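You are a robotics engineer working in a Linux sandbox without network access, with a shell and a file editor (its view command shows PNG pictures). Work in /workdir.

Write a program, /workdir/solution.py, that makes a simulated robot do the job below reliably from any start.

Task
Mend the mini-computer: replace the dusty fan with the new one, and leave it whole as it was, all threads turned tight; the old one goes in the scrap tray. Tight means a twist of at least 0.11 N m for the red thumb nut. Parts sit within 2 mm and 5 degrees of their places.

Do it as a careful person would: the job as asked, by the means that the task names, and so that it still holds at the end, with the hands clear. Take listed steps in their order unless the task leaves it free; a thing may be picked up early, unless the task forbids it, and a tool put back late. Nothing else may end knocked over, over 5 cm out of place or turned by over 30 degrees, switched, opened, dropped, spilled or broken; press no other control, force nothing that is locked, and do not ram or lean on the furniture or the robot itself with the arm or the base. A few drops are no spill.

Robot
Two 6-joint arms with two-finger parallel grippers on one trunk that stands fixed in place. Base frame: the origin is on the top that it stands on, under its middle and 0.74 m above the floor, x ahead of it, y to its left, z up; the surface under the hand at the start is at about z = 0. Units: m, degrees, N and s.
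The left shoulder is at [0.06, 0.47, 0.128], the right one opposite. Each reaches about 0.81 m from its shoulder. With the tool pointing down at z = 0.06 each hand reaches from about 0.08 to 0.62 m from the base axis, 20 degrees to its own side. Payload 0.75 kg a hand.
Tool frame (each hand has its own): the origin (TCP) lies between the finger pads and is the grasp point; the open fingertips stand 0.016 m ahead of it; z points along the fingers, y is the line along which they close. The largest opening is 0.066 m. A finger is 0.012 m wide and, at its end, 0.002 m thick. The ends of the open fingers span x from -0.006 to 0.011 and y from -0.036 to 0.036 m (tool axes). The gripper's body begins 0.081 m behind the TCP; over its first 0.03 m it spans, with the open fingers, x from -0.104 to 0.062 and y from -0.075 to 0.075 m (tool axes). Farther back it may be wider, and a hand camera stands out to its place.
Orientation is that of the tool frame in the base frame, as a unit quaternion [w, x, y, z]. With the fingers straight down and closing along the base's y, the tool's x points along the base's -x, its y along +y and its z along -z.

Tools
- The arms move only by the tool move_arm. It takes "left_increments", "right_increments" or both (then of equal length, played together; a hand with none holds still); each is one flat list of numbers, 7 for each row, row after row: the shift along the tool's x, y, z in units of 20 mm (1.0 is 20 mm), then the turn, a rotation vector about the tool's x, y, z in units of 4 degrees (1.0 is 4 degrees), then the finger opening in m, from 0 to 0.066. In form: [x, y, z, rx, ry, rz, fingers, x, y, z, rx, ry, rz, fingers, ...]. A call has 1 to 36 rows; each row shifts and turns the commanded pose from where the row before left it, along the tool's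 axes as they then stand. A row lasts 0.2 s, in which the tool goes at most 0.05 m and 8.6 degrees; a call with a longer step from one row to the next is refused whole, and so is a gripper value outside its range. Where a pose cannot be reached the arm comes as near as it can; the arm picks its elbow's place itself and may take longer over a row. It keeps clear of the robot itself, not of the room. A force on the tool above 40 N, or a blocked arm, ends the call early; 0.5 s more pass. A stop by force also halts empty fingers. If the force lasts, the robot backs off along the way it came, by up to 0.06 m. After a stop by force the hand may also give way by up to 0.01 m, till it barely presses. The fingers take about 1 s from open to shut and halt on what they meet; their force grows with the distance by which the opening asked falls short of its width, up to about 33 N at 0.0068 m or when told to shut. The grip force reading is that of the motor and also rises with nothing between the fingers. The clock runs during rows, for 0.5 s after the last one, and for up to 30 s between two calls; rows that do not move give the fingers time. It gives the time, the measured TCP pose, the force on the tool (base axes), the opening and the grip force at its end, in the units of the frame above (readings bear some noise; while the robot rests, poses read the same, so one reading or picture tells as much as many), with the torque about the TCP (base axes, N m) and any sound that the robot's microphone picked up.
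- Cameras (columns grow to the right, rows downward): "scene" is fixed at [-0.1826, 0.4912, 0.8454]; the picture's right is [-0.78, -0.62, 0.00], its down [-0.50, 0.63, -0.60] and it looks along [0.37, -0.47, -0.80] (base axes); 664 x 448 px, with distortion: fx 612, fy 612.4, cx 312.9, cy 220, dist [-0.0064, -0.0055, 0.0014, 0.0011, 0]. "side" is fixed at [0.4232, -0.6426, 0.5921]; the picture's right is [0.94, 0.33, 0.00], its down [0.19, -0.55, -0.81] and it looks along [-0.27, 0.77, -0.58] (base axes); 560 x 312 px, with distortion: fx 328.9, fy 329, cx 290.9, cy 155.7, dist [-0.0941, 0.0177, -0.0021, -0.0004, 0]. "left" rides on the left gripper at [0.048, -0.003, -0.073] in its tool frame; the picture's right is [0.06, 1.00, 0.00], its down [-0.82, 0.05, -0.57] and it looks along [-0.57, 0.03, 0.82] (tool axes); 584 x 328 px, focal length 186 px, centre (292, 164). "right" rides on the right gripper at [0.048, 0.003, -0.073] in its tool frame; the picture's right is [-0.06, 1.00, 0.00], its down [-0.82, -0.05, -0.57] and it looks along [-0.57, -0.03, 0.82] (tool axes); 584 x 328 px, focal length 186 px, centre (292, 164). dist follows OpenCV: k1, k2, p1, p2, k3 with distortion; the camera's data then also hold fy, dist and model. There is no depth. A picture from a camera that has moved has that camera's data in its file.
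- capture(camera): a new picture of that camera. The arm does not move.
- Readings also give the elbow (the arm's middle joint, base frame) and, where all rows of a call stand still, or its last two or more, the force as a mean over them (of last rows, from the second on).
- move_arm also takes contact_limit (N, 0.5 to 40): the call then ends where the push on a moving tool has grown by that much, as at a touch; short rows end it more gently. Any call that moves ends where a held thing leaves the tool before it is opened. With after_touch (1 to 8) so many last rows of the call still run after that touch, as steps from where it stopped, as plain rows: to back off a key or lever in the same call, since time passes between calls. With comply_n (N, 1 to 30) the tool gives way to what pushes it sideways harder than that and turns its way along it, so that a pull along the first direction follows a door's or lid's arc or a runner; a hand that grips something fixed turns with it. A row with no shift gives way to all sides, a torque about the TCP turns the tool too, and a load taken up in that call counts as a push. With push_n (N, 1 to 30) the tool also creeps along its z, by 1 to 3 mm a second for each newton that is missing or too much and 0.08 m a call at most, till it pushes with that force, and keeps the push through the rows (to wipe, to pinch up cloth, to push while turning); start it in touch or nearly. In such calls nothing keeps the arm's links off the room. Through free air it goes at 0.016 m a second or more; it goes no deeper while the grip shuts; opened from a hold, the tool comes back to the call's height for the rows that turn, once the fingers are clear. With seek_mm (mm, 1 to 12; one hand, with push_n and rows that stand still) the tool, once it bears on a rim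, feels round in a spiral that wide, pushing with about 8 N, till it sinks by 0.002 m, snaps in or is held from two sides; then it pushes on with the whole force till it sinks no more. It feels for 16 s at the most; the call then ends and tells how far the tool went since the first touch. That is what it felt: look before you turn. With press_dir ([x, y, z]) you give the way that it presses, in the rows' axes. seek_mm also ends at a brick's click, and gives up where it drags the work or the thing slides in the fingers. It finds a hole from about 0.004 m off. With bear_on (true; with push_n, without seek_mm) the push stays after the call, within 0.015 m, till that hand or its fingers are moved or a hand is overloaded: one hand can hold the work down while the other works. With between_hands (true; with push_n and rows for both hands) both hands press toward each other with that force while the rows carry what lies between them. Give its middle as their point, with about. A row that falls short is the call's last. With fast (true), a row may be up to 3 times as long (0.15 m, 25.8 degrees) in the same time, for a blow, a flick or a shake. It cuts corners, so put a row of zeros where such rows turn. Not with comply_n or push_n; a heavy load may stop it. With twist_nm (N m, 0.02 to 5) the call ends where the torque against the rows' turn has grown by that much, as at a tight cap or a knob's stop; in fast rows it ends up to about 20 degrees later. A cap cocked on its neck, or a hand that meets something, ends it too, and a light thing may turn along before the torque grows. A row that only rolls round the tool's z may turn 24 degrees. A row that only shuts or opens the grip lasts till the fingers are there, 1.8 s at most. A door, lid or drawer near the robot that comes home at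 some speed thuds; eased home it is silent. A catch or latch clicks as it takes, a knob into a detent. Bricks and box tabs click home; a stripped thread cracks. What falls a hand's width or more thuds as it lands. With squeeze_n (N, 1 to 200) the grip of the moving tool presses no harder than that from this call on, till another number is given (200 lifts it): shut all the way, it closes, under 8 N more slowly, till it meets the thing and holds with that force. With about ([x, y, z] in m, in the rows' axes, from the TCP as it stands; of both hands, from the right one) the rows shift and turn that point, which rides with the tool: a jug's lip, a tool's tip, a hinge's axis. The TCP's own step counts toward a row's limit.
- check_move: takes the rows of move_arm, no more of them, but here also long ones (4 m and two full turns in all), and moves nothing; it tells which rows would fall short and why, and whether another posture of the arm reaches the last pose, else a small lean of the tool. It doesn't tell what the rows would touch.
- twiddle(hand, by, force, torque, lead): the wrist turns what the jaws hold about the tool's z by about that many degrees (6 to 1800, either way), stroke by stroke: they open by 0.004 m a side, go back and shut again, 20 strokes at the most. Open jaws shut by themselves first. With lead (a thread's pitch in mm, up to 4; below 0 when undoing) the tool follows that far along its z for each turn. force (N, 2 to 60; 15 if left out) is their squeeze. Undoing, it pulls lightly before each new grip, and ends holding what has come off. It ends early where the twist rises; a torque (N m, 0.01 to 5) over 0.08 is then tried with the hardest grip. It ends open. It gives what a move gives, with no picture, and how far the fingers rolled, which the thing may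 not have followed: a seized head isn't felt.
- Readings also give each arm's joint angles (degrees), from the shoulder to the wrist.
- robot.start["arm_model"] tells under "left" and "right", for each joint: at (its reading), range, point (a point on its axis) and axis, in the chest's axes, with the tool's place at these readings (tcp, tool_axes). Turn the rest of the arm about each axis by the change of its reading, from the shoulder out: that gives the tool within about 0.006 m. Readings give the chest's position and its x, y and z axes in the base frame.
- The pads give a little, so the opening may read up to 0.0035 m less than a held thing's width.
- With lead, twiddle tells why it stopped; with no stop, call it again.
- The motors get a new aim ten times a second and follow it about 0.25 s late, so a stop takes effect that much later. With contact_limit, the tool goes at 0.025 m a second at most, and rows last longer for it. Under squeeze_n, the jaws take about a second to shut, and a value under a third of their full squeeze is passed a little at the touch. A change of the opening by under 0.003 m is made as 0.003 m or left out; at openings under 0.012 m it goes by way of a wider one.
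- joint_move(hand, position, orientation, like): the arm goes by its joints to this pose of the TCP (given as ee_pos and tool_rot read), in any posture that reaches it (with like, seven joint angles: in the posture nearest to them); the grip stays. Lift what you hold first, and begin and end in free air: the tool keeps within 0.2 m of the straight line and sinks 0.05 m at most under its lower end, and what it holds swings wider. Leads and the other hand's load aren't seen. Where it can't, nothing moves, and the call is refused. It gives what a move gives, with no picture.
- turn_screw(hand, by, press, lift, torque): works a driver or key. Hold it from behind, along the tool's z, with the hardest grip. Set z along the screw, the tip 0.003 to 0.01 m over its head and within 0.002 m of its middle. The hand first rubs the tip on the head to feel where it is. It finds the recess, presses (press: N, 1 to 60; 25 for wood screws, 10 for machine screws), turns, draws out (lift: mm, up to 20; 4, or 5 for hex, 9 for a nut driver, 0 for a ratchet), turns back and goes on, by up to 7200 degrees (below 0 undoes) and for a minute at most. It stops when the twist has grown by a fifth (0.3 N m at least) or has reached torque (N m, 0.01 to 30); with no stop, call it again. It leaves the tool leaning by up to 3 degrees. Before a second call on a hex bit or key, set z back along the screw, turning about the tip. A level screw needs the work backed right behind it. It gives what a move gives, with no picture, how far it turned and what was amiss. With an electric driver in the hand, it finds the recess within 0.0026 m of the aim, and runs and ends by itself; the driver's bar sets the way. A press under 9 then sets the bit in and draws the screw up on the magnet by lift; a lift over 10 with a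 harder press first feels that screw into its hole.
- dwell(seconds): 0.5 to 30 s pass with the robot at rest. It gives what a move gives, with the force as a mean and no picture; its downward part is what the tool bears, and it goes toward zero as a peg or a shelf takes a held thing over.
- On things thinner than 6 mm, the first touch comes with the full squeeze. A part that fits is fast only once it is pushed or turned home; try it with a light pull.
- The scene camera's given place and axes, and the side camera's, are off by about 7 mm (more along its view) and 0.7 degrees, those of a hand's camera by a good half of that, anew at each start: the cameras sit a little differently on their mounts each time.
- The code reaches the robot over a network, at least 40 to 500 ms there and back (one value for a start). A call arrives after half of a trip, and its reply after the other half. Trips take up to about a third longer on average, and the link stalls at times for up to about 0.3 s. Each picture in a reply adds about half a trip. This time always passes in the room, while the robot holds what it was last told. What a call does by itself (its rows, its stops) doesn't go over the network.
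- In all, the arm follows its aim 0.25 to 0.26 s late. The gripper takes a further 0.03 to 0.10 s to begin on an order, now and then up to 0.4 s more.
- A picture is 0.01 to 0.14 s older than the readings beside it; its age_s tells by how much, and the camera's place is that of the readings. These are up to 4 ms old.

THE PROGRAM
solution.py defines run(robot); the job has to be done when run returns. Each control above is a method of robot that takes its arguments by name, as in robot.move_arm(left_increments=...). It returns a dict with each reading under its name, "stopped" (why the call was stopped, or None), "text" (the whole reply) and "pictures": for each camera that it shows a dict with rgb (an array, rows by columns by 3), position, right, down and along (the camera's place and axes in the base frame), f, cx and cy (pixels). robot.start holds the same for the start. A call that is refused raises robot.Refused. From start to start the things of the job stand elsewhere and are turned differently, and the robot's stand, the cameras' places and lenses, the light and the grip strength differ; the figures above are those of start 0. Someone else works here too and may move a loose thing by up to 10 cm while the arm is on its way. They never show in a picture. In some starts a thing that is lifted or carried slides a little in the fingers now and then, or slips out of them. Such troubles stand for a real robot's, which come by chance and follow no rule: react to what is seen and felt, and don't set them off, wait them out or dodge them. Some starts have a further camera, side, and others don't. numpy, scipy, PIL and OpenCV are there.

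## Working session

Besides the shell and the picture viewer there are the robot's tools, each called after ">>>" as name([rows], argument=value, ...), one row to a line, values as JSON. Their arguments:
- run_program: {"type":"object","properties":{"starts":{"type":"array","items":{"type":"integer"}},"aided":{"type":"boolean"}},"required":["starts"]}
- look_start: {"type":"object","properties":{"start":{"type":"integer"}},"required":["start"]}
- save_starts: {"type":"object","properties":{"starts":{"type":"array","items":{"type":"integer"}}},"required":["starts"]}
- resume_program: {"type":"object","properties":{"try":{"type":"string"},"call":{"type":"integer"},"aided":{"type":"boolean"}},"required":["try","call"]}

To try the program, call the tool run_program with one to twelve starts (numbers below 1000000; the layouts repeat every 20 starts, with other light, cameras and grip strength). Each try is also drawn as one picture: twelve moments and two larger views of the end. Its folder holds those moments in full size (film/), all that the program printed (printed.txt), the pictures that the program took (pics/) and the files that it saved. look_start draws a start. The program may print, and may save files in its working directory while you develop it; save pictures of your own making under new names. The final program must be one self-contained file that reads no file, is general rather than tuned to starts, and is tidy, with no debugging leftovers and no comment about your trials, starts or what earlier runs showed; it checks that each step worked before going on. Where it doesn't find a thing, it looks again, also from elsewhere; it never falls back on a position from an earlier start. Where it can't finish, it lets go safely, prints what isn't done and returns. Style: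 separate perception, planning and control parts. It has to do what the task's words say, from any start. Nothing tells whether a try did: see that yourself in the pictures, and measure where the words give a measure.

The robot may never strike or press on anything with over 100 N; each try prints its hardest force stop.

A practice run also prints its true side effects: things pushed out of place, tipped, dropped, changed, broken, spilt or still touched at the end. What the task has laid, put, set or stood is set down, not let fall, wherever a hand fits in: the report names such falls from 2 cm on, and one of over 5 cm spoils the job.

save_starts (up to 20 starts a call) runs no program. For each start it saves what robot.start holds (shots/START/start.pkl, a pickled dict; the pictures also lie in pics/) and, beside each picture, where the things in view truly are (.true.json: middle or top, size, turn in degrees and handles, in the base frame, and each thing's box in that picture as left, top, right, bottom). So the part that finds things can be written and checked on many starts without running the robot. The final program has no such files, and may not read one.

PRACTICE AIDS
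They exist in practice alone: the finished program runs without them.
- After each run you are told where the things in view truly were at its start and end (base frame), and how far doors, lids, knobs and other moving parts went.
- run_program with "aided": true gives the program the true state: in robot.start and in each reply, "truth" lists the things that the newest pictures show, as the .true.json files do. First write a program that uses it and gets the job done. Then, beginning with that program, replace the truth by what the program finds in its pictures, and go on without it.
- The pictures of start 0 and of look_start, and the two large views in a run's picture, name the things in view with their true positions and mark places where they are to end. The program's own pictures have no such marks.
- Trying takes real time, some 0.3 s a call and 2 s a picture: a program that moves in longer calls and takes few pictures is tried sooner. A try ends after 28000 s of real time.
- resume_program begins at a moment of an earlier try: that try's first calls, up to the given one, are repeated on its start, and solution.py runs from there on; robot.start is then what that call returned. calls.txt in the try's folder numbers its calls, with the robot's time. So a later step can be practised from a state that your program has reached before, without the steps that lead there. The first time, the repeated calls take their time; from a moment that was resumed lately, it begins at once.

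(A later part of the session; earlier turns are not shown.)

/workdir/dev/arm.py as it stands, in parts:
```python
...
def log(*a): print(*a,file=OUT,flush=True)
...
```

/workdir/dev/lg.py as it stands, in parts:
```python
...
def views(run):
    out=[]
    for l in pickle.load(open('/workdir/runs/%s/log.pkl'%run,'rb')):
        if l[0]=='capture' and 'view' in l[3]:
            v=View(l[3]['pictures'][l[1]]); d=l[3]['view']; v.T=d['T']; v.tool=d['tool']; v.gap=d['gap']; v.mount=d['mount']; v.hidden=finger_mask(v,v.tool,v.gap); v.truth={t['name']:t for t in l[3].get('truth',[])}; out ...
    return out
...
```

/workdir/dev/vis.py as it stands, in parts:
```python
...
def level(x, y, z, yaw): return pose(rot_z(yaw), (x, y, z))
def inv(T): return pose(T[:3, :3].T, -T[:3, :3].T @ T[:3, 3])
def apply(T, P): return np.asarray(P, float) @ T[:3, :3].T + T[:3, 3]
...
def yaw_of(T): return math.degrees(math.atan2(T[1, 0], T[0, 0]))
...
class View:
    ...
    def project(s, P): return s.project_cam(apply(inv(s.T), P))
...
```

```bash
cd /workdir/dev; cat >> lg.py <<'EOF'
import json,glob
def truth(s):
    d={}
    for f in glob.glob('/workdir/shots/%d/pics/*.true.json'%s):
        for t in json.load(open(f))['things']: d[t['name']]=t
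    return d
def start(s): return pickle.load(open('/workdir/shots/%d/start.pkl'%s,'rb'))
EOF
cat > t12.py <<'EOF'
from lg import *
P=lambda t: level(*t['centre'],t['yaw'])
for s in range(20):
    A,B=truth(s),truth(s+20); d={**B,**A}
    same=all(np.allclose(A[k].get('centre',0),B[k].get('centre',0),atol=.0011) for k in A if k in B)
    C=P(d['mini-computer']); f=d['new fan']; Tr=P(d['new parts tray']); rel=apply(inv(Tr),f['centre'])
    R=lambda p:'%.2f/%.2f'%tuple(np.hypot(p[0]-.06,p[1]-y) for y in (.47,-.47))
    sc=d['scrap tray']['centre']
    print(s,same,'side' in start(s+20)['pictures'],'C',C[:2,3],round(yaw_of(C)),'nut',R(apply(C,(.04,0,0))),'hs',R(apply(C,(-.016,0,0))),'scrap',R(sc),'fan',R(f['centre']),'rel',(rel[:2]*1000).round(),f['centre'][2],'tilt',f['tilt'],'dyaw',(f['yaw']-d['new parts tray']['yaw']+180)%360-180,'chest',np.round(start(s+20)['chest position'],3))
EOF
python3 t12.py
```

```text
0 True True C [0.19 0.01] -31 nut 0.51/0.48 hs 0.47/0.50 scrap 0.25/0.82 fan 0.75/0.40 rel [50. 66.] 0.014 tilt 18 dyaw 8.0 chest [0.   0.   0.13]
1 True True C [ 0.2  -0.03] -100 nut 0.56/0.42 hs 0.51/0.47 scrap 0.30/0.84 fan 0.76/0.28 rel [75. -5.] 0.012 tilt 14 dyaw -173.0 chest [-0.    0.    0.13]
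2 True True C [0.17 0.12] -15 nut 0.39/0.60 hs 0.36/0.60 scrap 0.23/0.84 fan 0.77/0.30 rel [ 66. -67.] 0.013 tilt 18 dyaw 53.0 chest [ 0.   -0.    0.13]
3 True True C [0.13 0.08] -93 nut 0.44/0.51 hs 0.38/0.57 scrap 0.23/0.77 fan 0.76/0.31 rel [24. 49.] 0.015 tilt 7 dyaw -175.0 chest [0.   0.   0.13]
4 True True C [0.16 0.04] -74 nut 0.48/0.48 hs 0.42/0.53 scrap 0.28/0.79 fan 0.75/0.25 rel [ 66. -66.] 0.014 tilt 19 dyaw 115.0 chest [-0.    0.    0.13]
5 True True C [ 0.19 -0.07] -50 nut 0.59/0.40 hs 0.54/0.43 scrap 0.40/0.76 fan 0.78/0.38 rel [ -1. -37.] 0.014 tilt 5 dyaw -172.0 chest [0.   0.   0.13]
6 True True C [ 0.16 -0.04] -55 nut 0.55/0.42 hs 0.50/0.45 scrap 0.33/0.83 fan 0.83/0.29 rel [ 50. -51.] 0.016 tilt 0 dyaw 154.0 chest [-0.    0.    0.13]
7 True True C [0.2  0.01] 62 nut 0.45/0.54 hs 0.49/0.49 scrap 0.71/0.23 fan 0.19/0.76 rel [ 12. -75.] 0.013 tilt 12 dyaw 26.0 chest [-0.   -0.    0.13]
8 True True C [ 0.34 -0.02] -98 nut 0.59/0.49 hs 0.55/0.55 scrap 0.33/0.82 fan 0.84/0.35 rel [31. 38.] 0.019 tilt 7 dyaw -128.0 chest [ 0.   -0.    0.13]
9 True True C [0.37 0.04] -107 nut 0.55/0.56 hs 0.52/0.61 scrap 0.32/0.77 fan 0.83/0.37 rel [29. 36.] 0.019 tilt 8 dyaw 140.0 chest [0.   0.   0.13]
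10 True True C [0.2  0.09] -89 nut 0.44/0.54 hs 0.39/0.59 scrap 0.26/0.77 fan 0.70/0.33 rel [-79. -30.] 0.012 tilt 14 dyaw -180.0 chest [-0.   -0.    0.13]
11 True True C [0.34 0.07] -78 nut 0.52/0.58 hs 0.47/0.62 scrap 0.34/0.80 fan 0.83/0.34 rel [ 29. -17.] 0.019 tilt 12 dyaw 168.0 chest [-0.   -0.    0.13]
12 True True C [ 0.21 -0.07] -115 nut 0.59/0.39 hs 0.54/0.45 scrap 0.35/0.76 fan 0.74/0.35 rel [-34.  -2.] 0.019 tilt 8 dyaw -44.0 chest [ 0.   -0.    0.13]
13 True True C [0.23 0.02] -83 nut 0.52/0.48 hs 0.46/0.53 scrap 0.27/0.71 fan 0.79/0.19 rel [ -8. -32.] 0.019 tilt 7 dyaw -167.0 chest [-0.   -0.    0.13]
14 True True C [0.21 0.08] -150 nut 0.43/0.54 hs 0.42/0.58 scrap 0.28/0.83 fan 0.77/0.39 rel [17. 72.] 0.014 tilt 13 dyaw 43.0 chest [ 0.   -0.    0.13]
15 True True C [ 0.25 -0.04] -87 nut 0.58/0.44 hs 0.53/0.49 scrap 0.25/0.80 fan 0.75/0.26 rel [ -3. -41.] 0.015 tilt 5 dyaw -21.0 chest [-0.    0.    0.13]
16 True True C [0.18 0.04] -163 nut 0.45/0.50 hs 0.45/0.53 scrap 0.28/0.82 fan 0.75/0.30 rel [ 68. -67.] 0.014 tilt 19 dyaw 97.0 chest [-0.   -0.    0.13]
17 True True C [0.19 0.04] -143 nut 0.46/0.50 hs 0.44/0.54 scrap 0.34/0.81 fan 0.84/0.33 rel [51. 47.] 0.016 tilt 0 dyaw -71.0 chest [-0.   -0.    0.13]
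18 True True C [0.15 0.01] -80 nut 0.51/0.45 hs 0.46/0.50 scrap 0.29/0.80 fan 0.76/0.29 rel [ 47. -37.] 0.016 tilt 0 dyaw 53.0 chest [ 0.   -0.    0.13]
19 True True C [ 0.24 -0.04] -71 nut 0.59/0.43 hs 0.53/0.47 scrap 0.25/0.82 fan 0.69/0.44 rel [-72.  48.] 0.013 tilt 13 dyaw -69.0 chest [ 0.   -0.    0.13]
```

```bash
cd /workdir/dev; cat > t13.py <<'EOF'
from lg import *
def chroma(img):
    L=np.log(img+8.); return np.stack([L[...,0]-L[...,1],L[...,2]-L[...,1],L[...,1]],-1)
def table_tone(c):
    m=(c[...,0]<-.08)&(c[...,1]>.05)&(c[...,2]>3.9)
    h,a,b=np.histogram2d(c[m][:,0],c[m][:,1],bins=[np.arange(-1,0,.02),np.arange(0,.8,.02)])
    h=cv2.GaussianBlur(h,(0,0),1.5); i,j=np.unravel_index(h.argmax(),h.shape)
    t=np.array([a[i]+.01,b[j]+.01]); k=np.linalg.norm(c[...,:2]-t,axis=-1)<.06
    return np.median(c[k],0)
if __name__=='__main__':
  S={}; rows=[]
  for s in range(40):
    st=start(s)
    for cam,p in st['pictures'].items():
        v=View(p); c=chroma(cv2.GaussianBlur(v.img,(0,0),.7)); t=table_tone(c); S.setdefault('tone_'+cam,[]).append(t)
        for th in json.load(open('/workdir/shots/%d/pics/000_%s.true.json'%(s,cam)))['things']:
            if th['name'] in('new fan','finned lid','scrap tray','new parts tray'):
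                x0,y0,x1,y1=th['box']; h,w=c.shape[:2]
                if x0<0 or y0<0 or x1>=w or y1>=h: continue
                if th['name']=='new fan' and cam in('scene','side'):
                    cx,cy=(x0+x1)//2,(y0+y1)//2; r=24
                    if min(cx,cy)>r and cx<w-r and cy<h-r: rows.append(cv2.resize(v.rgb[cy-r:cy+r,cx-r:cx+r,::-1],None,fx=3,fy=3,interpolation=cv2.INTER_CUBIC))
  for k,a in S.items(): print(k,np.percentile(a,[0,10,50,90,100],axis=0).T.ravel())
  rows=rows[:60]; n=10
  while len(rows)%n: rows.append(rows[0]*0)
  cv2.imwrite('../pics/z.png',np.vstack([np.hstack(rows[i:i+n]) for i in range(0,len(rows),n)]))
EOF
python3 t13.py; python3 - <<'EOF'
import pickle,numpy as np
st=pickle.load(open('/workdir/shots/0/start.pkl','rb'))
m=st['arm_model']['right']; print(m)
print(sum('side' in pickle.load(open('/workdir/shots/%d/start.pkl'%s,'rb'))['pictures'] for s in range(40)))
EOF
```

```text
{'at': [60.83, 21.96, 0.0, 51.63, 0.07, 107.23, 60.81], 'range': [[-175.0, 175.0], [-104.0, 70.0], [0.0, 0.0], [2.0, 178.0], [-175.0, 175.0], [-105.0, 126.0], [-175.0, 175.0]], 'point': [[0.06, -0.47, -0.048], [0.06, -0.47, 0.0], [0.06, -0.47, 0.0], [0.1416, -0.3238, 0.256], [0.2351, -0.1563, 0.3125], [0.2819, -0.0725, 0.3408], [0.281, -0.0738, 0.236]], 'axis': [[0.0, 0.0, 1.0], [-0.8732, 0.4874, 0.0], [0.0, 0.0, 0.0], [-0.8732, 0.4874, 0.0], [0.4675, 0.8376, 0.2825], [-0.8733, 0.4871, 0.0012], [-0.008, -0.0119, -0.9999]], 'slides': [False, False, False, False, False, False, False], 'tcp': [0.2803, -0.0749, 0.141], 'tool_axes': [[-1.0, 0.0001, 0.0072], [0.0, 0.9999, -0.0119], [-0.0072, -0.0119, -0.9999]]}
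40Traceback (most recent call last):
  File "/workdir/dev/t13.py", line 18, in <module>
    x0,y0,x1,y1=th['box']; h,w=c.shape[:2]
                ~~^^^^^^^
KeyError: 'box'
```

View /workdir/pics/z.png

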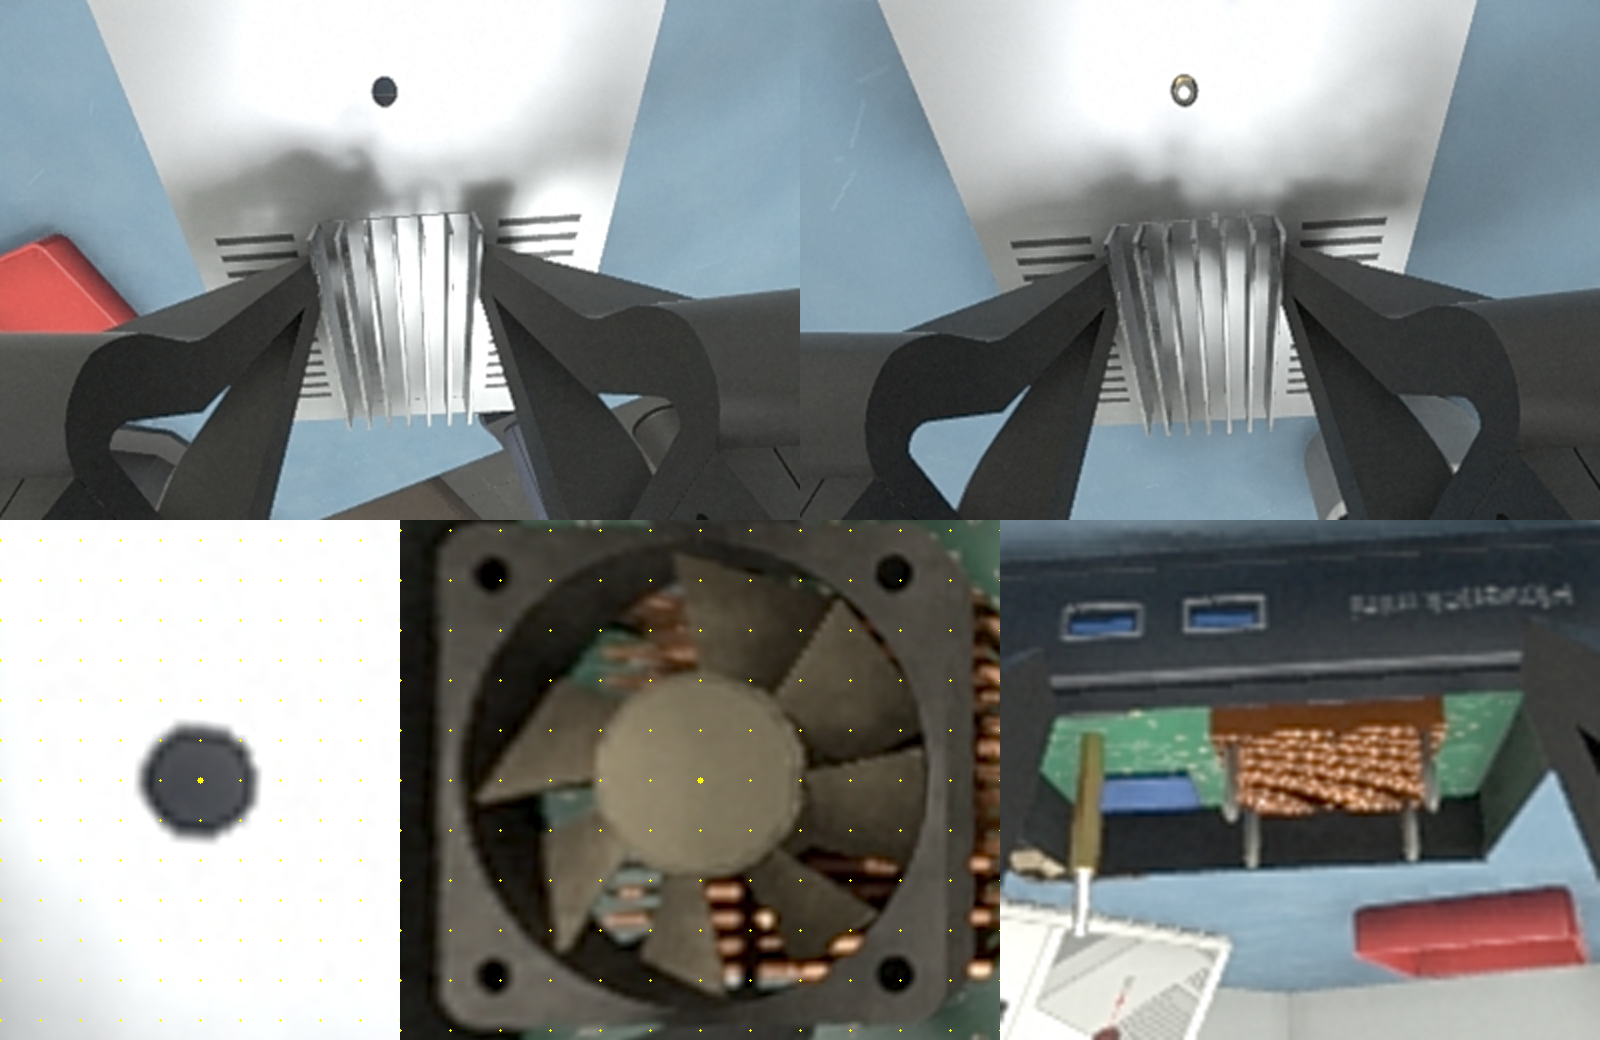

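```bash
cd /workdir/dev; sed -i "s/if th\['name'\] in('new fan'/if 'box' in th and th['name'] in('new fan'/; s/rows=rows\[:60\]; n=10/rows=rows[:50]; n=10/" t13.py; python3 t13.py
```

```text
tone_scene [-0.28 -0.26 -0.22 -0.18 -0.16  0.07  0.08  0.12  0.15  0.2   4.68  4.73  4.91  5.02  5.06]
tone_right [-0.34 -0.25 -0.21 -0.16 -0.15  0.04  0.07  0.12  0.15  0.22  4.7   4.75  4.84  4.96  5.09]
tone_left [-0.29 -0.25 -0.21 -0.16 -0.1   0.05  0.07  0.11  0.16  0.18  4.47  4.67  4.79  4.89  5.05]
tone_side [-0.29 -0.25 -0.22 -0.17 -0.14  0.06  0.08  0.12  0.15  0.18  4.63  4.69  4.84  4.99  5.08]
```

View /workdir/pics/z.png

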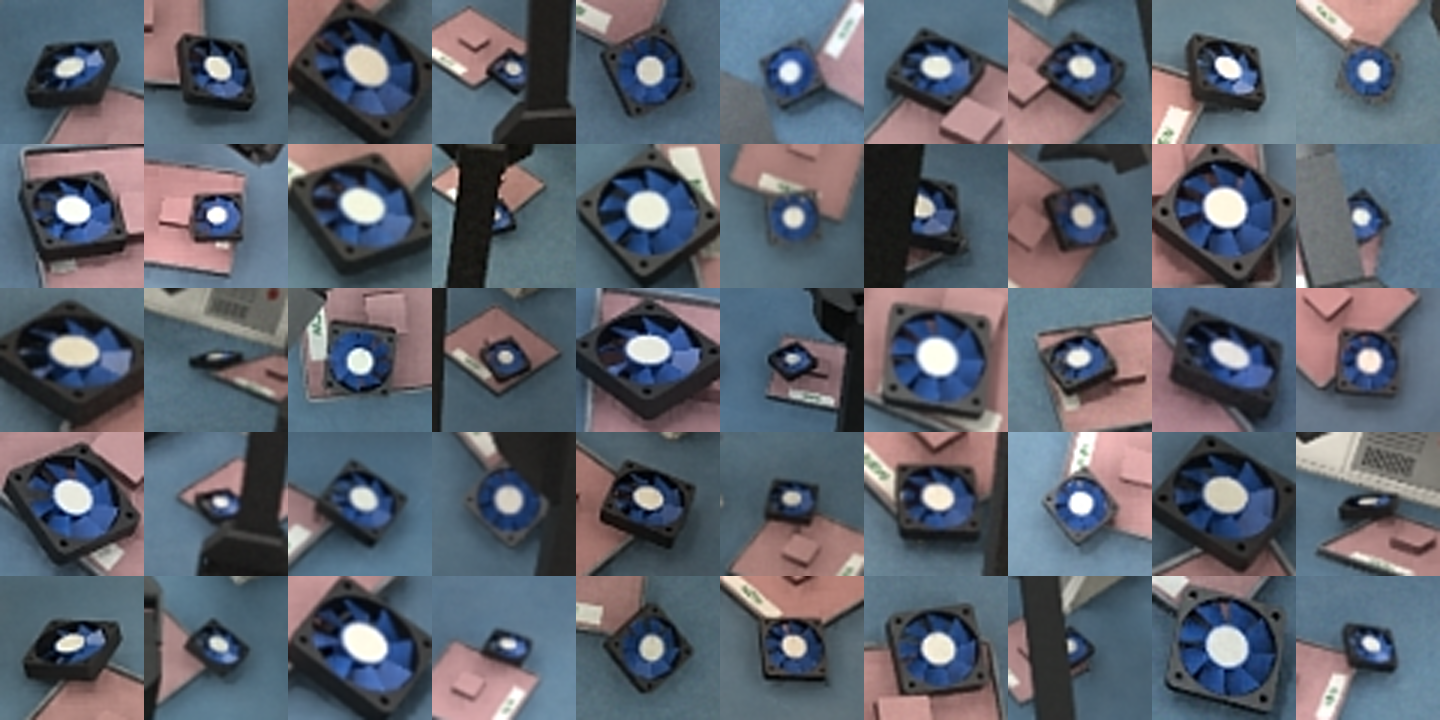

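```bash
cd /workdir/dev; cat > t14.py <<'EOF'
from lg import *
U=views('010_start0'); W=views('009_start0')
def up(v,P,r,s):
    c=np.round(v.project(np.array(P))).astype(int); im=cv2.copyMakeBorder(v.rgb,r,r,r,r,0)[c[1]:c[1]+2*r,c[0]:c[0]+2*r,::-1]
    return cv2.resize((255*(im/255.)**.75).astype(np.uint8),(s,s),interpolation=cv2.INTER_CUBIC)
a=[up(U[i],(.378,-.213,.02),50,500) for i in (17,21)]+[up(U[7],(.33,.051,.01),60,500)]
b=[up(W[14],W[14].tool[:3,3]-[0,0,.012],32,500),up(W[15],W[15].tool[:3,3]-[0,0,.012],32,500),up(W[5],W[5].tool[:3,3]-[0,0,.012],32,500)]
cv2.imwrite('../pics/z.png',np.vstack([np.hstack(a),np.hstack(b)]))
EOF
python3 t14.py
```

```text
(no output)
```

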